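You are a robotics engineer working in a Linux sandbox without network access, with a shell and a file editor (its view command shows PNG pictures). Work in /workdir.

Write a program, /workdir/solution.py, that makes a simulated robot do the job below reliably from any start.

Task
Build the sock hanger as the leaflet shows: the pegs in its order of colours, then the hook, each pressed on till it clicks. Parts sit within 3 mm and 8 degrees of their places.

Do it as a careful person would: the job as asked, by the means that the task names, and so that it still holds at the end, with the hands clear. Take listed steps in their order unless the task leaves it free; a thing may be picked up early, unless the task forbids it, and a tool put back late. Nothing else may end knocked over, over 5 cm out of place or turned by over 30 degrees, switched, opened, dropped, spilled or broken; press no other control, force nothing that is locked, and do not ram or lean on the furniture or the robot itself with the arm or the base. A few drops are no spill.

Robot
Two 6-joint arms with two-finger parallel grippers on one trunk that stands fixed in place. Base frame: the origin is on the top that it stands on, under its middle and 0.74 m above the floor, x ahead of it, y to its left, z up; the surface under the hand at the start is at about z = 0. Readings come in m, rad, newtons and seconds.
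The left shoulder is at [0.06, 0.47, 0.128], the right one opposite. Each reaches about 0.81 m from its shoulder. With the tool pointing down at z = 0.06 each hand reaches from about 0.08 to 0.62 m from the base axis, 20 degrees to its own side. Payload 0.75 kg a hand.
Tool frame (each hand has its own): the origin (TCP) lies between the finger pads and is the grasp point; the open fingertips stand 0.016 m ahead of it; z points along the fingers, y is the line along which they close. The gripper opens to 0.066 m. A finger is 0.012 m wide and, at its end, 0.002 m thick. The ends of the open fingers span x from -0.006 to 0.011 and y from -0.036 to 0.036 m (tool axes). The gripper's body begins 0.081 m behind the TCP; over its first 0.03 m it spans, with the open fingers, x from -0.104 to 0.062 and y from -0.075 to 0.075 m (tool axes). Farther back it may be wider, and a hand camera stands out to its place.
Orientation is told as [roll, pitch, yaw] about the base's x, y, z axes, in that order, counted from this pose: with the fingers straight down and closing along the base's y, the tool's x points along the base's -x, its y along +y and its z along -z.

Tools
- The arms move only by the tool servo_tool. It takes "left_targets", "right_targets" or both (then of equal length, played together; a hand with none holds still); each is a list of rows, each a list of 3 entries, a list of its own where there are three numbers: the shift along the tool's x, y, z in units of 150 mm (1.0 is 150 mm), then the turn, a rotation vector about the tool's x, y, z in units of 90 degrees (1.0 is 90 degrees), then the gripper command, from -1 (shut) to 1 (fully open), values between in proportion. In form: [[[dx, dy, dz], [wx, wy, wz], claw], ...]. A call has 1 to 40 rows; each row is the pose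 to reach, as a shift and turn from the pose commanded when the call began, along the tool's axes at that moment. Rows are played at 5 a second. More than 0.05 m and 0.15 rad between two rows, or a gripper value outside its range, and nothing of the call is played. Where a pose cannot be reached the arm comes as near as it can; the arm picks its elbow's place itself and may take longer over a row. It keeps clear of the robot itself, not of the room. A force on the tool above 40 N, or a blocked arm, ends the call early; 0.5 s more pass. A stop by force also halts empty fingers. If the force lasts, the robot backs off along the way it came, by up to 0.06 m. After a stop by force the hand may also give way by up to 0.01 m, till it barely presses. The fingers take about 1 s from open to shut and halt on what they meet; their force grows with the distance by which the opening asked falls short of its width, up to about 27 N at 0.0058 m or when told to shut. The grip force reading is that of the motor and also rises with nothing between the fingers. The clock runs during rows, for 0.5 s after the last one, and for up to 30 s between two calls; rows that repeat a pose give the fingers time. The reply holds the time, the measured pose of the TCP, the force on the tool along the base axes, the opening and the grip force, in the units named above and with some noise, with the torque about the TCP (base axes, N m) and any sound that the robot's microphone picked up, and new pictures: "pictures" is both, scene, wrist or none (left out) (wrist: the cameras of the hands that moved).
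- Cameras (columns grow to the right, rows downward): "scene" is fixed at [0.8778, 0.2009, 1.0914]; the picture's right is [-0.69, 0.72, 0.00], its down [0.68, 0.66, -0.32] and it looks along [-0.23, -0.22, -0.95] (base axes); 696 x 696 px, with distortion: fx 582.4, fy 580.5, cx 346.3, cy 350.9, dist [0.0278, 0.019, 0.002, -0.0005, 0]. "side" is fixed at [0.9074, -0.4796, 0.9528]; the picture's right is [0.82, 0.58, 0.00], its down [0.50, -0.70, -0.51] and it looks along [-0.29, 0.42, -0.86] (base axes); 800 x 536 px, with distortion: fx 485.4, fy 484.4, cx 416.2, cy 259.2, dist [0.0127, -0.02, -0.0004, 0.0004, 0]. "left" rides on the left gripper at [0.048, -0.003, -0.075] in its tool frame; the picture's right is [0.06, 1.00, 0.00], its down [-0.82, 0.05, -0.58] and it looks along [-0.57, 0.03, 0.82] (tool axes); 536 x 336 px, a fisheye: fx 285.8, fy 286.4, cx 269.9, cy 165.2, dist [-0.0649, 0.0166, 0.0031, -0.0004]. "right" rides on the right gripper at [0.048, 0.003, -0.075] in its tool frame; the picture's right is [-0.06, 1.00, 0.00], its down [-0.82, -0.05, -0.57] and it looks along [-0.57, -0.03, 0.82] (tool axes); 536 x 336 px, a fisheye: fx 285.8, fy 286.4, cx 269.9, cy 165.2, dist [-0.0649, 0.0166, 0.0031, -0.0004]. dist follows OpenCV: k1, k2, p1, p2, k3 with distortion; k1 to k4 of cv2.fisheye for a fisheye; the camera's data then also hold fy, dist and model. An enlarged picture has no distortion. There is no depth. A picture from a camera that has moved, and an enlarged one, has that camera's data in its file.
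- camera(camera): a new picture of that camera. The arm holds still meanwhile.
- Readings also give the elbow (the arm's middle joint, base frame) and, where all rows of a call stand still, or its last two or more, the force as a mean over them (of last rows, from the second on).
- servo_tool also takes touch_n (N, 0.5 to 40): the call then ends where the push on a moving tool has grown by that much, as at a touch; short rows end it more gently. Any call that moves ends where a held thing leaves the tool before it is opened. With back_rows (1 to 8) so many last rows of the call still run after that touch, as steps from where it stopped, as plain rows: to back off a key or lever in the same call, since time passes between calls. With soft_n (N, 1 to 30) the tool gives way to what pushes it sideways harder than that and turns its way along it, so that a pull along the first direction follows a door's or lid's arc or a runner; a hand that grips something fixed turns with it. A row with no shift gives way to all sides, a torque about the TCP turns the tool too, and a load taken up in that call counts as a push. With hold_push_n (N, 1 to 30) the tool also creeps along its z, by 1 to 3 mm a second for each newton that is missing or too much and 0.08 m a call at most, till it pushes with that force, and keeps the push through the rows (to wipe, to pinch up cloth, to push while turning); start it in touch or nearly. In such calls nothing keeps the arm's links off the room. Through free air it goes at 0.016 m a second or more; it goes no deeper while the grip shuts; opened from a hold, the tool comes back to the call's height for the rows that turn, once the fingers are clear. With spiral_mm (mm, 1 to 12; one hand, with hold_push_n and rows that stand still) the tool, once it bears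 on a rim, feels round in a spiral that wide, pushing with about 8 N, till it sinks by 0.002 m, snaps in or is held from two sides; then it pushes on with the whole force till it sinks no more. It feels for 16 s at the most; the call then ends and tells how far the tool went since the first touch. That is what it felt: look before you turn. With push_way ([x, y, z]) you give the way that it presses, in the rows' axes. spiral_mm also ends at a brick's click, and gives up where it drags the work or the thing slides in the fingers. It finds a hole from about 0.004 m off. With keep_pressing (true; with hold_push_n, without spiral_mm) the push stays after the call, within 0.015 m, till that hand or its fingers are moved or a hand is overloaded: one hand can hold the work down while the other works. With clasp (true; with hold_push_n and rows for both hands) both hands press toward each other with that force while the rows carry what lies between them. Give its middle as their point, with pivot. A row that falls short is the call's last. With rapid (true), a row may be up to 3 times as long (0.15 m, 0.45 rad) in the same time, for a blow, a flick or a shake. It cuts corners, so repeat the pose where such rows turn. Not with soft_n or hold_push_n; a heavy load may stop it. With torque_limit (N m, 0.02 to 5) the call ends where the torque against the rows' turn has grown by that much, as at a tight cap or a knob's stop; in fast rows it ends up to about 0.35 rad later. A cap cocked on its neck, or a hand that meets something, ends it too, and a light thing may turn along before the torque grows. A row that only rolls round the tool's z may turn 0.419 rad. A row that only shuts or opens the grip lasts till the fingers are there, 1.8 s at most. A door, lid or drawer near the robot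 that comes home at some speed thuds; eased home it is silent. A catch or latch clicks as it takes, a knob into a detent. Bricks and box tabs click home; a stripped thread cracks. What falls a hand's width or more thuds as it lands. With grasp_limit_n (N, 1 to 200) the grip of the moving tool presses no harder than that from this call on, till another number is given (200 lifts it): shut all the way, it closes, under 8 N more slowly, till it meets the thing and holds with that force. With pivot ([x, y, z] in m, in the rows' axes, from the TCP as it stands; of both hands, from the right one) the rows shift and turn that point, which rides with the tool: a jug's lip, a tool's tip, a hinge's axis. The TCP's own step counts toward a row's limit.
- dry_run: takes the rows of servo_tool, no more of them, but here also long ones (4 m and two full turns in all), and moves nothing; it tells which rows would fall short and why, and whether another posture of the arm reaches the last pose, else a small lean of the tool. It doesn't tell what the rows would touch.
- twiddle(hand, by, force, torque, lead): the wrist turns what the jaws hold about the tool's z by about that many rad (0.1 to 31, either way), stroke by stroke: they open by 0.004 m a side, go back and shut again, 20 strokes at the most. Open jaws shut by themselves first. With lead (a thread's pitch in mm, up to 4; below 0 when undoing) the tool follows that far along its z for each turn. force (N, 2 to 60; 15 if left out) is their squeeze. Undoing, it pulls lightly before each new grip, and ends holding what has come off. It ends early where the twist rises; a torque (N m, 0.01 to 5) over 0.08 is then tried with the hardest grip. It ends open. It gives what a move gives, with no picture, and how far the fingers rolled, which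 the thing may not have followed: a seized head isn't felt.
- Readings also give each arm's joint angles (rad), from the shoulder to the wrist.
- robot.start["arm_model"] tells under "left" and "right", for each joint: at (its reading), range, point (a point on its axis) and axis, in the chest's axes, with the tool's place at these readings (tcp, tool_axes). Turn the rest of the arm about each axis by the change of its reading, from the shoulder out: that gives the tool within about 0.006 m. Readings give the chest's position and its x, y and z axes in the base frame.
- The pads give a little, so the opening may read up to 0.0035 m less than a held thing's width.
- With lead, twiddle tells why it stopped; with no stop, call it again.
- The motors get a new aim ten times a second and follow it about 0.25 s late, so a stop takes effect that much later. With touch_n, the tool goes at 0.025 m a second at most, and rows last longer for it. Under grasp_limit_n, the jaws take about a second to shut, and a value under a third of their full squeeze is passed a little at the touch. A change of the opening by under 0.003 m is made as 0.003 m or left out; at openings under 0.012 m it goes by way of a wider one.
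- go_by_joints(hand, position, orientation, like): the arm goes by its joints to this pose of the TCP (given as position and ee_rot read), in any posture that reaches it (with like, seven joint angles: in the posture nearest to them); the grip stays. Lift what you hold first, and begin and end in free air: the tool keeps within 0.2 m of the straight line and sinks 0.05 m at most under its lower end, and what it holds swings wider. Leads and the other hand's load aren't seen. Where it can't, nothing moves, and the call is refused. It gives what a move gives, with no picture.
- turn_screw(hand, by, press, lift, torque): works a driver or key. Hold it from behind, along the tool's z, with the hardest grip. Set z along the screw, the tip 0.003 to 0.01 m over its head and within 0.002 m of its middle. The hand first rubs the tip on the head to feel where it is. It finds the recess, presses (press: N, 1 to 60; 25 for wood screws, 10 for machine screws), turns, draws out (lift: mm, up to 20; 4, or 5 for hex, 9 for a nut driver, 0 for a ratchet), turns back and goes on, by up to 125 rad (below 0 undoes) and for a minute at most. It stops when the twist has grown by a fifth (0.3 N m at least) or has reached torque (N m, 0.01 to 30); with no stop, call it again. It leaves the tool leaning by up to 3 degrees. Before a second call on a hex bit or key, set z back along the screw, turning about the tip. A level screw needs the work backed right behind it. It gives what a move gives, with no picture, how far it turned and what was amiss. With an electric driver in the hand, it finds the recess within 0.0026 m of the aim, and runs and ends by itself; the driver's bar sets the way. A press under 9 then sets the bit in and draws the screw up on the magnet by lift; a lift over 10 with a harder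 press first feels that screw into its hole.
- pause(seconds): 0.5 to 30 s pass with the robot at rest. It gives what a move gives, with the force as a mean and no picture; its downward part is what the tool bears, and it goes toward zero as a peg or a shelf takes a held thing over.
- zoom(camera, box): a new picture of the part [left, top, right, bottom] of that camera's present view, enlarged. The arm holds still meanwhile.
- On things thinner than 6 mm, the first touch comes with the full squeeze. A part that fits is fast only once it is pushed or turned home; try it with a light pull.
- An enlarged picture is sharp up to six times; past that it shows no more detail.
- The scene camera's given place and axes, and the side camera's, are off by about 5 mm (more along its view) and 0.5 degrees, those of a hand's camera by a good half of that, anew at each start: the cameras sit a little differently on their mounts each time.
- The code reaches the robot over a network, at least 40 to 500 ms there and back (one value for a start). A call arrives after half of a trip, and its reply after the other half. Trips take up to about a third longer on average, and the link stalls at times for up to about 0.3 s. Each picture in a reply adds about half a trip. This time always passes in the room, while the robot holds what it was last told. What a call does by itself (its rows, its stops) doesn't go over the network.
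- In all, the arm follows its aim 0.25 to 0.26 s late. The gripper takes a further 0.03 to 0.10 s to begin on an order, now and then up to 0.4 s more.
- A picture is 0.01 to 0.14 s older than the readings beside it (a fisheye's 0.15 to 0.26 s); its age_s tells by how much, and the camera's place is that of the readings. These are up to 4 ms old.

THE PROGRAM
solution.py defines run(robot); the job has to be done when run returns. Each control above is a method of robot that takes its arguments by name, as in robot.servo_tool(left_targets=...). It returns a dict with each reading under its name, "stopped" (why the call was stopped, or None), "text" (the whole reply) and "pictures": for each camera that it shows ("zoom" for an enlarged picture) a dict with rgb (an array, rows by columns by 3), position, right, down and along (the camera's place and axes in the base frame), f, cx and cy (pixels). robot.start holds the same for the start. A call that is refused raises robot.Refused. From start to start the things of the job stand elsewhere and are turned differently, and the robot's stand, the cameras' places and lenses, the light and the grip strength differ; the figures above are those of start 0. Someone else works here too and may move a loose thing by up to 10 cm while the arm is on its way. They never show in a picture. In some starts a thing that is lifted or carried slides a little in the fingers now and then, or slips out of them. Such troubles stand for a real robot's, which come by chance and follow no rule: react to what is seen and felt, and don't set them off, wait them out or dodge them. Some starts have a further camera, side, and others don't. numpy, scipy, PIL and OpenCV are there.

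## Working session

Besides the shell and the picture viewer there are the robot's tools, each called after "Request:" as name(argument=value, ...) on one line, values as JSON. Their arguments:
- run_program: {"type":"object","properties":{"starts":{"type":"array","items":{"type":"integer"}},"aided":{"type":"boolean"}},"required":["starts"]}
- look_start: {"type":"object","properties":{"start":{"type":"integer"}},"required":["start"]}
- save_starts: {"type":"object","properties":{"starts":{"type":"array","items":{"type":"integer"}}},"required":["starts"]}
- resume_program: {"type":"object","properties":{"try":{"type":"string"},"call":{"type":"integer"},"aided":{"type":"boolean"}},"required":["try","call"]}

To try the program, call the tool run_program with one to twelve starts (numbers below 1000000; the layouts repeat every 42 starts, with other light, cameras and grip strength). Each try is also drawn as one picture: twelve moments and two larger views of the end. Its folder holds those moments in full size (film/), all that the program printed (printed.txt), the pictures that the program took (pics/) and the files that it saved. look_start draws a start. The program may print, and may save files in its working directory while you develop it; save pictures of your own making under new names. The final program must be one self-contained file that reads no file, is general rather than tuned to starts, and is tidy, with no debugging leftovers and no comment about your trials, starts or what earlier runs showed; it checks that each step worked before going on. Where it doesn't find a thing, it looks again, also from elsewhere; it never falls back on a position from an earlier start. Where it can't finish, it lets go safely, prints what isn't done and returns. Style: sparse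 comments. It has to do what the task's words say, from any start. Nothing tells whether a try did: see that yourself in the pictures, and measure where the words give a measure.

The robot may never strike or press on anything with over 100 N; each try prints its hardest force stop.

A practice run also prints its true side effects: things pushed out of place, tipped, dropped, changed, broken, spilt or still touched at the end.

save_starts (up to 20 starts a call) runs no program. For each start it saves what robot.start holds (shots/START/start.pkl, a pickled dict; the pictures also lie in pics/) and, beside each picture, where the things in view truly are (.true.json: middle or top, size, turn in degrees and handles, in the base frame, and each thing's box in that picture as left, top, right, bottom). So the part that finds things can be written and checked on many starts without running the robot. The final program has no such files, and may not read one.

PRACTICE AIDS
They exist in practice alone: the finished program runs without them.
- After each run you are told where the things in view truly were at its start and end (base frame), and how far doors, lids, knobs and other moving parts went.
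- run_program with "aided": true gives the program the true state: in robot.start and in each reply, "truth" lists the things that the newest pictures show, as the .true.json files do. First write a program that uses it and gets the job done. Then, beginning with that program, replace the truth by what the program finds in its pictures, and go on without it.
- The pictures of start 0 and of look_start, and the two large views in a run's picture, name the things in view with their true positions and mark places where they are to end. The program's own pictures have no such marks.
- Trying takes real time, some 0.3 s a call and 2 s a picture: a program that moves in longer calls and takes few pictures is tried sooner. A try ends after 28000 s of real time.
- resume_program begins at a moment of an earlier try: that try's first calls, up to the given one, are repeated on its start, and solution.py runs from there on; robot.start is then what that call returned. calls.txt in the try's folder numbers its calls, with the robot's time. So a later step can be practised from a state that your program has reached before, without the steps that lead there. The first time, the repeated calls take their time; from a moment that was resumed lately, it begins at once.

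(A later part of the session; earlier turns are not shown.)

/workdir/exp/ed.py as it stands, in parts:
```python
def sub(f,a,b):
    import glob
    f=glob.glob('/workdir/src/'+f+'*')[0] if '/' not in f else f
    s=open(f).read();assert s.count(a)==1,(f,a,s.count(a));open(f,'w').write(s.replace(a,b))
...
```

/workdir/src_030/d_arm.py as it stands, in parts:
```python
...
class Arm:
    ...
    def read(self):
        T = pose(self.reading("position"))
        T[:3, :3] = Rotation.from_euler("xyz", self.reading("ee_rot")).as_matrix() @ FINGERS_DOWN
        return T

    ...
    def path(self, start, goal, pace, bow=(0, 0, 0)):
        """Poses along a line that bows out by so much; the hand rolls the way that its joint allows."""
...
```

```bash
cd /workdir && sed -n 46,58p runs/030_start211/calls.txt | cut -c1-140; cat > solution.py <<'E'
def run(robot):
    def say(r):
        print(r['right_position'], r['right_force'], r.get('heard'), [t for t in r.get('truth', []) if 'red' in str(t)][:1])
    say(robot.start)
    for _ in range(3):
        say(robot.servo_tool(right_targets=[[[0.17 * .005 / .15, 0, .005 / .15], [0, 0, 0], -1]] * 3, pictures='wrist'))
E
```

```text
46 52.4 s zoom
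47 54.3 s servo_tool
48 54.4 s camera
49 54.6 s zoom
50 56.5 s servo_tool
51 56.6 s camera
52 56.9 s zoom
53 59.1 s servo_tool
54 61.0 s servo_tool
55 63.2 s servo_tool
56 64.7 s servo_tool
57 66.4 s servo_tool
58 68.2 s servo_tool
```

Request:
resume_program(try="030_start211", call=54, aided=true)

```text
start 211: the program ran to its end; ended at 65 s after 3 calls; force stops 0; side effects: sh red is still touched; picture: runs/031_start211/film.png
truly, at the start (base frame, m): sock hanger frame middle [0.442, -0.011, 0.009], turned 105.0 degrees; red sock peg middle [0.46, -0.322, 0.011], turned 106.0 degrees; orange sock peg middle [0.558, 0.356, 0.011], turned 99.0 degrees; yellow sock peg middle [0.566, -0.293, 0.011], turned 106.0 degrees; green sock peg middle [0.595, -0.399, 0.011], turned 106.0 degrees; teal sock peg middle [0.548, 0.42, 0.011], turned 99.0 degrees; blue sock peg middle [0.49, -0.428, 0.011], turned 106.0 degrees; purple sock peg middle [0.567, 0.292, 0.011], turned 99.0 degrees; hanger hook middle [0.444, 0.339, 0.01], turned 99.0 degrees; hanger leaflet middle [0.2, -0.021, 0.133], turned 86.0 degrees; hanger hook tray middle [0.501, 0.347, 0.007], turned 99.0 degrees
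truly, at the end (base frame, m): sock hanger frame middle [0.443, -0.01, 0.009], turned 106.0 degrees; red sock peg middle [0.541, -0.139, 0.012], turned 105.0 degrees; orange sock peg middle [0.558, 0.356, 0.011], turned 99.0 degrees; yellow sock peg middle [0.566, -0.293, 0.011], turned 106.0 degrees; green sock peg middle [0.595, -0.399, 0.011], turned 106.0 degrees; teal sock peg middle [0.548, 0.42, 0.011], turned 99.0 degrees; blue sock peg middle [0.49, -0.428, 0.011], turned 106.0 degrees; purple sock peg middle [0.567, 0.292, 0.011], turned 99.0 degrees; hanger hook middle [0.444, 0.339, 0.01], turned 99.0 degrees; hanger peg tray middle [0.531, -0.36, 0.007], turned 106.0 degrees; hanger hook tray middle [0.501, 0.347, 0.007], turned 99.0 degrees; hanger leaflet middle [0.2, -0.021, 0.133], turned 86.0 degrees
[0.515, -0.1455, 0.0267] [2.8, 1.2, 10.7] snap [{'name': 'red sock peg', 'centre': [0.541, -0.139, 0.013], 'size': [0.017, 0.074, 0.013], 'yaw': 105.0, 'tilt': 0, 'foot_top_z': [0.006, 0.02]}]
[0.5146, -0.1453, 0.0256] [-0.5, 0.3, 16.5] None [{'name': 'red sock peg', 'centre': [0.541, -0.139, 0.012], 'size': [0.017, 0.074, 0.013], 'yaw': 105.0, 'tilt': 0, 'foot_top_z': [0.005, 0.019]}]
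[0.5148, -0.1452, 0.0255] [-2.6, -1.8, 22.0] None [{'name': 'red sock peg', 'centre': [0.541, -0.139, 0.012], 'size': [0.017, 0.074, 0.013], 'yaw': 105.0, 'tilt': 0, 'foot_top_z': [0.005, 0.018]}]
[0.515, -0.145, 0.0256] [-6.9, -4.9, 22.9] None [{'name': 'red sock peg', 'centre': [0.541, -0.139, 0.012], 'size': [0.017, 0.074, 0.013], 'yaw': 105.0, 'tilt': 0, 'foot_top_z': [0.005, 0.018]}]
```

```bash
cd /workdir && cat > solution.py <<'E'
def run(robot):
    def say(r):
        print(r['right_position'], r['right_force'], r.get('heard'), [(t['centre'], t['foot_top_z']) for t in r.get('truth', []) if 'red' in t['name']])
    def go(d, claw):
        say(robot.servo_tool(right_targets=[[[0.17 * d / .15, 0, d / .15], [0, 0, 0], claw]] * 3, pictures='wrist'))
    go(.005, -1); go(.005, -1); go(-.014, -1); go(0, 0); go(-.02, 0); go(0, 0)
E
```

```text
(no output)
```

Request:
resume_program(try="030_start211", call=54, aided=true)

```text
start 211: the program ran to its end; ended at 69 s after 6 calls; force stops 0; side effects: none; picture: runs/032_start211/film.png
truly, at the start (base frame, m): sock hanger frame middle [0.442, -0.011, 0.009], turned 105.0 degrees; red sock peg middle [0.46, -0.322, 0.011], turned 106.0 degrees; orange sock peg middle [0.558, 0.356, 0.011], turned 99.0 degrees; yellow sock peg middle [0.566, -0.293, 0.011], turned 106.0 degrees; green sock peg middle [0.595, -0.399, 0.011], turned 106.0 degrees; teal sock peg middle [0.548, 0.42, 0.011], turned 99.0 degrees; blue sock peg middle [0.49, -0.428, 0.011], turned 106.0 degrees; purple sock peg middle [0.567, 0.292, 0.011], turned 99.0 degrees; hanger hook middle [0.444, 0.339, 0.01], turned 99.0 degrees; hanger leaflet middle [0.2, -0.021, 0.133], turned 86.0 degrees; hanger hook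 tray middle [0.501, 0.347, 0.007], turned 99.0 degrees
truly, at the end (base frame, m): sock hanger frame middle [0.437, -0.012, 0.009], turned 103.0 degrees; red sock peg middle [0.531, -0.143, 0.012], turned 103.0 degrees; orange sock peg middle [0.558, 0.356, 0.011], turned 99.0 degrees; yellow sock peg middle [0.566, -0.293, 0.011], turned 106.0 degrees; green sock peg middle [0.595, -0.399, 0.011], turned 106.0 degrees; teal sock peg middle [0.548, 0.42, 0.011], turned 99.0 degrees; blue sock peg middle [0.49, -0.428, 0.011], turned 106.0 degrees; purple sock peg middle [0.567, 0.292, 0.011], turned 99.0 degrees; hanger hook middle [0.444, 0.339, 0.01], turned 99.0 degrees; hanger peg tray middle [0.531, -0.36, 0.007], turned 106.0 degrees; hanger hook tray middle [0.501, 0.347, 0.007], turned 99.0 degrees; hanger leaflet middle [0.2, -0.021, 0.133], turned 86.0 degrees
[0.5146, -0.1453, 0.0256] [-0.5, 0.3, 16.5] None [([0.541, -0.139, 0.012], [0.005, 0.019])]
[0.5148, -0.1452, 0.0255] [-2.6, -1.8, 22.0] None [([0.541, -0.139, 0.012], [0.005, 0.018])]
[0.5125, -0.1475, 0.0254] [-1.7, -0.1, 8.5] None [([0.538, -0.141, 0.011], [0.005, 0.018])]
[0.5125, -0.1524, 0.0226] [-1.3, -2.6, 8.3] None [([0.537, -0.139, 0.012], [0.005, 0.018])]
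[0.5056, -0.1553, 0.0233] [-1.9, -1.6, -0.7] None [([0.531, -0.143, 0.012], [0.005, 0.018])]
[0.5057, -0.155, 0.0236] [-1.3, -0.7, -0.1] None [([0.531, -0.143, 0.012], [0.005, 0.018])]
```

```bash
cd /workdir && cat > /tmp/e.py <<'E'
import sys;sys.path.insert(0,'exp')
from ed import sub
sub('g','"""Presses harder and harder until the part clicks."""','"""Presses harder and harder until the part has clicked and is firmly home."""')
sub('g','''            if "snap" in arm.sounds or force > 34:
''','''            if force > (22 if "snap" in arm.sounds else 34):
''')
E
grep -q "firmly home" src/g_job.py || python3 /tmp/e.py; ./mk; grep -n -A12 "def press" solution.py
```

```text
1302:    def press(self):
1303-        """Presses harder and harder until the part has clicked and is firmly home."""
1304-        arm = self.arm
1305-        for _ in range(14):
1306-            force = norm(arm.reading("force"))
1307-            if force > (22 if "snap" in arm.sounds else 34):
1308-                break
1309-            arm.bear_down(5 if force < 22 else 2.5)
1310-        arm.ease()
1311-        if "snap" not in arm.sounds:
1312-            raise Trouble(f"the {self.part.name} did not click")
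1313-
1314-
```

Request:
run_program(starts=[214,215,216,217,218,219,220,221,222,223,224,225])

```text
start 214: the program ran to its end; ended at 897 s after 670 calls; force stops 0; side effects: none; picture: runs/033_start214/film.png
truly, at the start (base frame, m): sock hanger frame middle [0.466, 0.037, 0.009], turned 83.0 degrees; red sock peg middle [0.487, -0.262, 0.011], turned 90.0 degrees; orange sock peg middle [0.58, 0.384, 0.011], turned 95.0 degrees; yellow sock peg middle [0.597, -0.262, 0.011], turned 90.0 degrees; green sock peg middle [0.597, -0.372, 0.011], turned 90.0 degrees; teal sock peg middle [0.574, 0.449, 0.011], turned 95.0 degrees; blue sock peg middle [0.487, -0.372, 0.011], turned 90.0 degrees; purple sock peg middle [0.587, 0.319, 0.011], turned 95.0 degrees; hanger hook middle [0.466, 0.373, 0.01], turned 95.0 degrees; hanger leaflet middle [0.233, 0.007, 0.133], turned 101.0 degrees; hanger peg tray middle [0.545, -0.317, 0.007], turned 90.0 degrees; hanger hook tray middle [0.524, 0.379, 0.007], turned 95.0 degrees
truly, at the end (base frame, m): sock hanger frame middle [0.451, 0.06, 0.009], turned 85.0 degrees; red sock peg middle [0.498, -0.094, 0.011], turned 85.0 degrees; orange sock peg middle [0.502, -0.045, 0.012], turned 85.0 degrees; yellow sock peg middle [0.507, 0.005, 0.011], turned 85.0 degrees; green sock peg middle [0.511, 0.055, 0.012], turned 85.0 degrees; teal sock peg middle [0.516, 0.104, 0.012], turned 85.0 degrees; blue sock peg middle [0.52, 0.154, 0.012], turned 85.0 degrees; purple sock peg middle [0.525, 0.204, 0.012], turned 85.0 degrees; hanger hook middle [0.388, 0.066, 0.011], turned 85.0 degrees; hanger hook tray middle [0.524, 0.379, 0.007], turned 95.0 degrees; hanger peg tray middle [0.545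, -0.317, 0.007], turned 90.0 degrees
Setback: the yellow peg is not where it was seen.
Setback: the left arm was stopped: stopped in row 9 (left hand): the held thing left the tool; the commanded pose is now the measured one.
The sock hanger is built.
real 1553 s

start 215: the program ran to its end; ended at 762 s after 573 calls; force stops 0; side effects: none; picture: runs/033_start215/film.png
truly, at the start (base frame, m): sock hanger frame middle [0.437, 0.074, 0.009], turned 82.0 degrees; red sock peg middle [0.45, -0.204, 0.011], turned 73.0 degrees; orange sock peg middle [0.562, 0.394, 0.011], turned 58.0 degrees; yellow sock peg middle [0.556, -0.236, 0.011], turned 73.0 degrees; green sock peg middle [0.524, -0.341, 0.011], turned 73.0 degrees; teal sock peg middle [0.596, 0.449, 0.011], turned 58.0 degrees; blue sock peg middle [0.419, -0.31, 0.011], turned 73.0 degrees; purple sock peg middle [0.527, 0.339, 0.011], turned 58.0 degrees; hanger hook middle [0.465, 0.455, 0.01], turned 58.0 degrees; hanger leaflet middle [0.206, 0.043, 0.133], turned 86.0 degrees; hanger peg tray middle [0.491, -0.273, 0.007], turned 73.0 degrees; hanger hook tray middle [0.514, 0.424, 0.007], turned 58.0 degrees
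truly, at the end (base frame, m): sock hanger frame middle [0.418, 0.055, 0.009], turned 80.0 degrees; red sock peg middle [0.452, -0.103, 0.012], turned 81.0 degrees; orange sock peg middle [0.461, -0.054, 0.011], turned 81.0 degrees; yellow sock peg middle [0.469, -0.005, 0.012], turned 80.0 degrees; green sock peg middle [0.478, 0.044, 0.011], turned 80.0 degrees; teal sock peg middle [0.486, 0.093, 0.012], turned 79.0 degrees; blue sock peg middle [0.494, 0.143, 0.012], turned 79.0 degrees; purple sock peg middle [0.503, 0.193, 0.012], turned 81.0 degrees; hanger hook middle [0.356, 0.065, 0.011], turned 81.0 degrees; hanger hook tray middle [0.514, 0.424, 0.007], turned 58.0 degrees; hanger peg tray middle [0.491, -0.273, 0.007], turned 73.0 degrees
The sock hanger is built.
real 1366 s

start 216: the program ran to its end; ended at 951 s after 666 calls; force stops 0; side effects: none; picture: runs/033_start216/film.png
truly, at the start (base frame, m): sock hanger frame middle [0.454, 0.019, 0.009], turned 78.0 degrees; red sock peg middle [0.446, -0.277, 0.011], turned 102.0 degrees; orange sock peg middle [0.581, 0.323, 0.011], turned 89.0 degrees; yellow sock peg middle [0.554, -0.254, 0.011], turned 102.0 degrees; green sock peg middle [0.577, -0.362, 0.011], turned 102.0 degrees; teal sock peg middle [0.582, 0.388, 0.011], turned 89.0 degrees; blue sock peg middle [0.469, -0.384, 0.011], turned 102.0 degrees; purple sock peg middle [0.58, 0.258, 0.011], turned 89.0 degrees; hanger hook middle [0.467, 0.325, 0.01], turned 89.0 degrees; hanger leaflet middle [0.221, 0.007, 0.133], turned 78.0 degrees; hanger hook tray middle [0.525, 0.324, 0.007], turned 89.0 degrees; hanger peg tray middle [0.515, -0.318, 0.007], turned 102.0 degrees
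truly, at the end (base frame, m): sock hanger frame middle [0.46, -0.017, 0.009], turned 77.0 degrees; red sock peg middle [0.484, -0.177, 0.012], turned 77.0 degrees; orange sock peg middle [0.496, -0.128, 0.011], turned 76.0 degrees; yellow sock peg middle [0.507, -0.08, 0.011], turned 77.0 degrees; green sock peg middle [0.519, -0.031, 0.011], turned 77.0 degrees; teal sock peg middle [0.531, 0.018, 0.012], turned 77.0 degrees; blue sock peg middle [0.542, 0.066, 0.012], turned 77.0 degrees; purple sock peg middle [0.554, 0.115, 0.012], turned 77.0 degrees; hanger hook middle [0.399, -0.002, 0.011], turned 76.0 degrees; hanger hook tray middle [0.525, 0.324, 0.007], turned 89.0 degrees; hanger peg tray middle [0.515, -0.318, 0.007], turned 102.0 degrees
Setback: the hook is not where it was seen.
The sock hanger is built.
real 1550 s

start 217: the program ran to its end; ended at 672 s after 566 calls; force stops 0; side effects: none; picture: runs/033_start217/film.png
truly, at the start (base frame, m): sock hanger frame middle [0.442, 0.037, 0.009], turned 108.0 degrees; red sock peg middle [0.488, -0.255, 0.011], turned 76.0 degrees; orange sock peg middle [0.566, 0.346, 0.011], turned 79.0 degrees; yellow sock peg middle [0.595, -0.282, 0.011], turned 76.0 degrees; green sock peg middle [0.568, -0.389, 0.011], turned 76.0 degrees; teal sock peg middle [0.579, 0.41, 0.011], turned 79.0 degrees; blue sock peg middle [0.461, -0.362, 0.011], turned 76.0 degrees; purple sock peg middle [0.554, 0.282, 0.011], turned 79.0 degrees; hanger hook middle [0.454, 0.368, 0.01], turned 79.0 degrees; hanger leaflet middle [0.191, -0.023, 0.133], turned 85.0 degrees; hanger peg tray middle [0.531, -0.323, 0.007], turned 76.0 degrees; hanger hook tray middle [0.511, 0.357, 0.007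], turned 79.0 degrees
truly, at the end (base frame, m): sock hanger frame middle [0.439, 0.037, 0.009], turned 107.0 degrees; red sock peg middle [0.539, -0.089, 0.012], turned 108.0 degrees; orange sock peg middle [0.525, -0.042, 0.011], turned 107.0 degrees; yellow sock peg middle [0.511, 0.006, 0.011], turned 107.0 degrees; green sock peg middle [0.497, 0.054, 0.011], turned 107.0 degrees; teal sock peg middle [0.483, 0.102, 0.011], turned 107.0 degrees; blue sock peg middle [0.468, 0.15, 0.012], turned 107.0 degrees; purple sock peg middle [0.454, 0.198, 0.012], turned 107.0 degrees; hanger hook middle [0.378, 0.019, 0.011], turned 107.0 degrees; hanger hook tray middle [0.511, 0.357, 0.007], turned 79.0 degrees; hanger peg tray middle [0.531, -0.323, 0.007], turned 76.0 degrees
The sock hanger is built.
real 1214 s

start 218: the program ran to its end; ended at 912 s after 622 calls; force stops 0; side effects: none; picture: runs/033_start218/film.png
truly, at the start (base frame, m): sock hanger frame middle [0.475, 0.015, 0.009], turned 99.0 degrees; red sock peg middle [0.441, -0.25, 0.011], turned 82.0 degrees; orange sock peg middle [0.573, 0.373, 0.011], turned 95.0 degrees; yellow sock peg middle [0.55, -0.265, 0.011], turned 82.0 degrees; green sock peg middle [0.535, -0.374, 0.011], turned 82.0 degrees; teal sock peg middle [0.568, 0.438, 0.011], turned 95.0 degrees; blue sock peg middle [0.426, -0.359, 0.011], turned 82.0 degrees; purple sock peg middle [0.579, 0.309, 0.011], turned 95.0 degrees; hanger hook middle [0.459, 0.363, 0.01], turned 95.0 degrees; hanger leaflet middle [0.229, 0.041, 0.133], turned 91.0 degrees; hanger peg tray middle [0.491, -0.313, 0.007], turned 82.0 degrees; hanger hook tray middle [0.517, 0.368, 0.007], turned 95.0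 degrees
truly, at the end (base frame, m): sock hanger frame middle [0.465, -0.012, 0.009], turned 99.0 degrees; red sock peg middle [0.548, -0.151, 0.011], turned 99.0 degrees; orange sock peg middle [0.54, -0.101, 0.011], turned 99.0 degrees; yellow sock peg middle [0.532, -0.052, 0.011], turned 99.0 degrees; green sock peg middle [0.525, -0.003, 0.011], turned 98.0 degrees; teal sock peg middle [0.517, 0.047, 0.012], turned 99.0 degrees; blue sock peg middle [0.509, 0.097, 0.012], turned 100.0 degrees; purple sock peg middle [0.501, 0.146, 0.012], turned 99.0 degrees; hanger hook middle [0.402, -0.021, 0.011], turned 98.0 degrees; hanger hook tray middle [0.517, 0.368, 0.007], turned 95.0 degrees; hanger peg tray middle [0.491, -0.313, 0.007], turned 82.0 degrees
The sock hanger is built.
real 1527 s

start 219: the program ran to its end; ended at 984 s after 639 calls; force stops 0; side effects: none; picture: runs/033_start219/film.png
truly, at the start (base frame, m): sock hanger frame middle [0.462, 0.086, 0.009], turned 95.0 degrees; red sock peg middle [0.426, -0.211, 0.011], turned 91.0 degrees; orange sock peg middle [0.569, 0.407, 0.011], turned 93.0 degrees; yellow sock peg middle [0.536, -0.209, 0.011], turned 91.0 degrees; green sock peg middle [0.537, -0.319, 0.011], turned 91.0 degrees; teal sock peg middle [0.565, 0.472, 0.011], turned 93.0 degrees; blue sock peg middle [0.427, -0.321, 0.011], turned 91.0 degrees; purple sock peg middle [0.573, 0.342, 0.011], turned 93.0 degrees; hanger hook middle [0.455, 0.401, 0.01], turned 93.0 degrees; hanger leaflet middle [0.211, 0.086, 0.133], turned 95.0 degrees; hanger peg tray middle [0.485, -0.265, 0.007], turned 91.0 degrees; hanger hook tray middle [0.512, 0.404, 0.007], turned 93.0 degrees
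truly, at the end (base frame, m): sock hanger frame middle [0.438, 0.107, 0.009], turned 94.0 degrees; red sock peg middle [0.508, -0.039, 0.012], turned 94.0 degrees; orange sock peg middle [0.505, 0.011, 0.011], turned 94.0 degrees; yellow sock peg middle [0.501, 0.061, 0.012], turned 94.0 degrees; green sock peg middle [0.498, 0.111, 0.012], turned 94.0 degrees; teal sock peg middle [0.495, 0.161, 0.012], turned 94.0 degrees; blue sock peg middle [0.491, 0.211, 0.012], turned 94.0 degrees; purple sock peg middle [0.488, 0.261, 0.012], turned 94.0 degrees; hanger hook middle [0.375, 0.102, 0.011], turned 94.0 degrees; hanger hook tray middle [0.512, 0.404, 0.007], turned 93.0 degrees; hanger peg tray middle [0.485, -0.265, 0.007], turned 91.0 degrees
The sock hanger is built.
real 1537 s

start 220: the program ran to its end; ended at 898 s after 643 calls; force stops 0; side effects: none; picture: runs/033_start220/film.png
truly, at the start (base frame, m): sock hanger frame middle [0.463, -0.013, 0.009], turned 89.0 degrees; red sock peg middle [0.461, -0.265, 0.011], turned 83.0 degrees; orange sock peg middle [0.56, 0.333, 0.011], turned 79.0 degrees; yellow sock peg middle [0.571, -0.278, 0.011], turned 83.0 degrees; green sock peg middle [0.558, -0.387, 0.011], turned 83.0 degrees; teal sock peg middle [0.572, 0.397, 0.011], turned 79.0 degrees; blue sock peg middle [0.449, -0.374, 0.011], turned 83.0 degrees; purple sock peg middle [0.548, 0.269, 0.011], turned 79.0 degrees; hanger hook middle [0.447, 0.354, 0.01], turned 79.0 degrees; hanger leaflet middle [0.209, 0.021, 0.133], turned 78.0 degrees; hanger peg tray middle [0.513, -0.326, 0.007], turned 83.0 degrees; hanger hook tray middle [0.504, 0.343, 0.007], turned 79.0 degrees
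truly, at the end (base frame, m): sock hanger frame middle [0.441, 0.007, 0.009], turned 90.0 degrees; red sock peg middle [0.501, -0.143, 0.012], turned 90.0 degrees; orange sock peg middle [0.501, -0.093, 0.012], turned 90.0 degrees; yellow sock peg middle [0.501, -0.044, 0.011], turned 89.0 degrees; green sock peg middle [0.502, 0.007, 0.011], turned 90.0 degrees; teal sock peg middle [0.502, 0.057, 0.011], turned 90.0 degrees; blue sock peg middle [0.503, 0.107, 0.011], turned 90.0 degrees; purple sock peg middle [0.503, 0.157, 0.012], turned 90.0 degrees; hanger hook middle [0.378, 0.008, 0.011], turned 89.0 degrees; hanger hook tray middle [0.504, 0.343, 0.007], turned 79.0 degrees; hanger peg tray middle [0.513, -0.326, 0.007], turned 83.0 degrees
The sock hanger is built.
real 1474 s

start 221: the program ran to its end; ended at 767 s after 587 calls; force stops 0; side effects: none; picture: runs/033_start221/film.png
truly, at the start (base frame, m): sock hanger frame middle [0.458, 0.007, 0.009], turned 90.0 degrees; red sock peg middle [0.503, -0.258, 0.011], turned 69.0 degrees; orange sock peg middle [0.559, 0.365, 0.011], turned 93.0 degrees; yellow sock peg middle [0.606, -0.298, 0.011], turned 69.0 degrees; green sock peg middle [0.567, -0.4, 0.011], turned 69.0 degrees; teal sock peg middle [0.555, 0.429, 0.011], turned 93.0 degrees; blue sock peg middle [0.464, -0.361, 0.011], turned 69.0 degrees; purple sock peg middle [0.562, 0.3, 0.011], turned 93.0 degrees; hanger hook middle [0.444, 0.358, 0.01], turned 93.0 degrees; hanger leaflet middle [0.21, 0.016, 0.133], turned 87.0 degrees; hanger hook tray middle [0.502, 0.361, 0.007], turned 93.0 degrees; hanger peg tray middle [0.538, -0.331, 0.007], turned 69.0 degrees
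truly, at the end (base frame, m): sock hanger frame middle [0.456, 0.026, 0.009], turned 88.0 degrees; red sock peg middle [0.512, -0.126, 0.012], turned 89.0 degrees; orange sock peg middle [0.514, -0.076, 0.011], turned 88.0 degrees; yellow sock peg middle [0.515, -0.026, 0.011], turned 89.0 degrees; green sock peg middle [0.517, 0.024, 0.011], turned 88.0 degrees; teal sock peg middle [0.518, 0.074, 0.012], turned 89.0 degrees; blue sock peg middle [0.52, 0.124, 0.012], turned 88.0 degrees; purple sock peg middle [0.521, 0.174, 0.012], turned 88.0 degrees; hanger hook middle [0.393, 0.028, 0.011], turned 88.0 degrees; hanger hook tray middle [0.502, 0.361, 0.007], turned 93.0 degrees; hanger peg tray middle [0.538, -0.331, 0.007], turned 69.0 degrees
The sock hanger is built.
real 1350 s

start 222: the program ran to its end; ended at 1002 s after 670 calls; force stops 0; side effects: none; picture: runs/033_start222/film.png
truly, at the start (base frame, m): sock hanger frame middle [0.482, 0.02, 0.009], turned 100.0 degrees; red sock peg middle [0.425, -0.297, 0.011], turned 113.0 degrees; orange sock peg middle [0.58, 0.349, 0.011], turned 98.0 degrees; yellow sock peg middle [0.526, -0.254, 0.011], turned 113.0 degrees; green sock peg middle [0.57, -0.355, 0.011], turned 113.0 degrees; teal sock peg middle [0.571, 0.414, 0.011], turned 98.0 degrees; blue sock peg middle [0.469, -0.398, 0.011], turned 113.0 degrees; purple sock peg middle [0.589, 0.285, 0.011], turned 98.0 degrees; hanger hook middle [0.467, 0.334, 0.01], turned 98.0 degrees; hanger leaflet middle [0.19, 0.022, 0.133], turned 80.0 degrees; hanger hook tray middle [0.524, 0.342, 0.007], turned 98.0 degrees; hanger peg tray middle [0.5, -0.325, 0.007], turned 113.0 degrees
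truly, at the end (base frame, m): sock hanger frame middle [0.47, 0.011, 0.009], turned 100.0 degrees; red sock peg middle [0.557, -0.125, 0.012], turned 101.0 degrees; orange sock peg middle [0.548, -0.076, 0.011], turned 101.0 degrees; yellow sock peg middle [0.539, -0.027, 0.011], turned 101.0 degrees; green sock peg middle [0.53, 0.022, 0.012], turned 99.0 degrees; teal sock peg middle [0.521, 0.071, 0.012], turned 100.0 degrees; blue sock peg middle [0.512, 0.12, 0.012], turned 99.0 degrees; purple sock peg middle [0.503, 0.17, 0.012], turned 100.0 degrees; hanger hook middle [0.408, 0.0, 0.011], turned 100.0 degrees; hanger peg tray middle [0.5, -0.325, 0.007], turned 113.0 degrees; hanger hook tray middle [0.524, 0.342, 0.007], turned 98.0 degrees
Setback: the right arm was stopped: stopped in row 7 (right hand): the held thing left the tool; the commanded pose is now the measured one.
Setback: the blue peg slid in the fingers.
The sock hanger is built.
real 1594 s

start 223: the program ran to its end; ended at 863 s after 640 calls; force stops 0; side effects: none; picture: runs/033_start223/film.png
truly, at the start (base frame, m): sock hanger frame middle [0.452, 0.006, 0.009], turned 103.0 degrees; red sock peg middle [0.452, -0.255, 0.011], turned 73.0 degrees; orange sock peg middle [0.57, 0.359, 0.011], turned 96.0 degrees; yellow sock peg middle [0.557, -0.287, 0.011], turned 73.0 degrees; green sock peg middle [0.526, -0.392, 0.011], turned 73.0 degrees; teal sock peg middle [0.563, 0.424, 0.011], turned 96.0 degrees; blue sock peg middle [0.42, -0.361, 0.011], turned 73.0 degrees; purple sock peg middle [0.576, 0.295, 0.011], turned 96.0 degrees; hanger hook middle [0.456, 0.348, 0.01], turned 96.0 degrees; hanger leaflet middle [0.187, 0.017, 0.133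], turned 99.0 degrees; hanger peg tray middle [0.492, -0.325, 0.007], turned 73.0 degrees; hanger hook tray middle [0.513, 0.354, 0.007], turned 96.0 degrees
truly, at the end (base frame, m): sock hanger frame middle [0.432, 0.034, 0.009], turned 103.0 degrees; red sock peg middle [0.523, -0.1, 0.012], turned 101.0 degrees; orange sock peg middle [0.512, -0.051, 0.012], turned 103.0 degrees; yellow sock peg middle [0.501, -0.002, 0.011], turned 103.0 degrees; green sock peg middle [0.491, 0.046, 0.012], turned 101.0 degrees; teal sock peg middle [0.48, 0.096, 0.011], turned 103.0 degrees; blue sock peg middle [0.469, 0.145, 0.012], turned 102.0 degrees; purple sock peg middle [0.458, 0.193, 0.012], turned 103.0 degrees; hanger hook middle [0.37, 0.02, 0.011], turned 103.0 degrees; hanger peg tray middle [0.492, -0.325, 0.007], turned 73.0 degrees; hanger hook tray middle [0.522, 0.354, 0.007], turned 96.0 degrees
Setback: the orange peg slid in the fingers.
Setback: the blue peg is not where it was seen.
The sock hanger is built.
real 1435 s

start 224: the program ran to its end; ended at 841 s after 599 calls; force stops 0; side effects: none; picture: runs/033_start224/film.png
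truly, at the start (base frame, m): sock hanger frame middle [0.486, 0.02, 0.009], turned 102.0 degrees; red sock peg middle [0.471, -0.298, 0.011], turned 112.0 degrees; orange sock peg middle [0.578, 0.337, 0.011], turned 84.0 degrees; yellow sock peg middle [0.573, -0.256, 0.011], turned 112.0 degrees; green sock peg middle [0.615, -0.358, 0.011], turned 112.0 degrees; teal sock peg middle [0.584, 0.402, 0.011], turned 84.0 degrees; blue sock peg middle [0.513, -0.4, 0.011], turned 112.0 degrees; purple sock peg middle [0.571, 0.273, 0.011], turned 84.0 degrees; hanger hook middle [0.464, 0.35, 0.01], turned 84.0 degrees; hanger leaflet middle [0.209, 0.006, 0.133], turned 93.0 degrees; hanger hook tray middle [0.521, 0.344, 0.007], turned 84.0 degrees; hanger peg tray middle [0.546, -0.327, 0.007], turned 112.0 degrees
truly, at the end (base frame, m): sock hanger frame middle [0.483, 0.037, 0.009], turned 102.0 degrees; red sock peg middle [0.573, -0.097, 0.012], turned 102.0 degrees; orange sock peg middle [0.562, -0.048, 0.011], turned 102.0 degrees; yellow sock peg middle [0.552, 0.001, 0.012], turned 102.0 degrees; green sock peg middle [0.542, 0.05, 0.012], turned 102.0 degrees; teal sock peg middle [0.531, 0.099, 0.012], turned 103.0 degrees; blue sock peg middle [0.521, 0.147, 0.011], turned 102.0 degrees; purple sock peg middle [0.51, 0.197, 0.012], turned 102.0 degrees; hanger hook middle [0.421, 0.024, 0.011], turned 102.0 degrees; hanger hook tray middle [0.521, 0.343, 0.007], turned 84.0 degrees; hanger peg tray middle [0.546, -0.327, 0.007], turned 112.0 degrees
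Setback: the hook is not where it was seen.
The sock hanger is built.
real 1449 s

start 225: the program ran to its end; ended at 826 s after 582 calls; force stops 0; side effects: none; picture: runs/033_start225/film.png
truly, at the start (base frame, m): sock hanger frame middle [0.424, 0.043, 0.009], turned 72.0 degrees; red sock peg middle [0.372, -0.253, 0.011], turned 104.0 degrees; orange sock peg middle [0.521, 0.385, 0.011], turned 88.0 degrees; yellow sock peg middle [0.479, -0.226, 0.011], turned 104.0 degrees; green sock peg middle [0.505, -0.333, 0.011], turned 104.0 degrees; teal sock peg middle [0.524, 0.45, 0.011], turned 88.0 degrees; blue sock peg middle [0.398, -0.359, 0.011], turned 104.0 degrees; purple sock peg middle [0.518, 0.32, 0.011], turned 88.0 degrees; hanger hook middle [0.406, 0.39, 0.01], turned 88.0 degrees; hanger leaflet middle [0.19, 0.08, 0.133], turned 86.0 degrees; hanger peg tray middle [0.442, -0.292, 0.007], turned 104.0 degrees; hanger hook tray middle [0.464, 0.387, 0.007], turned 88.0 degrees
truly, at the end (base frame, m): sock hanger frame middle [0.386, 0.056, 0.009], turned 73.0 degrees; red sock peg middle [0.401, -0.105, 0.012], turned 74.0 degrees; orange sock peg middle [0.415, -0.057, 0.011], turned 73.0 degrees; yellow sock peg middle [0.429, -0.01, 0.011], turned 73.0 degrees; green sock peg middle [0.444, 0.038, 0.012], turned 73.0 degrees; teal sock peg middle [0.458, 0.086, 0.011], turned 73.0 degrees; blue sock peg middle [0.473, 0.134, 0.012], turned 73.0 degrees; purple sock peg middle [0.487, 0.182, 0.012], turned 73.0 degrees; hanger hook middle [0.326, 0.074, 0.011], turned 73.0 degrees; hanger hook tray middle [0.464, 0.387, 0.007], turned 88.0 degrees; hanger peg tray middle [0.447, -0.292, 0.007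], turned 104.0 degrees
Setback: the green peg slid in the fingers.
The sock hanger is built.
real 1406 s
```

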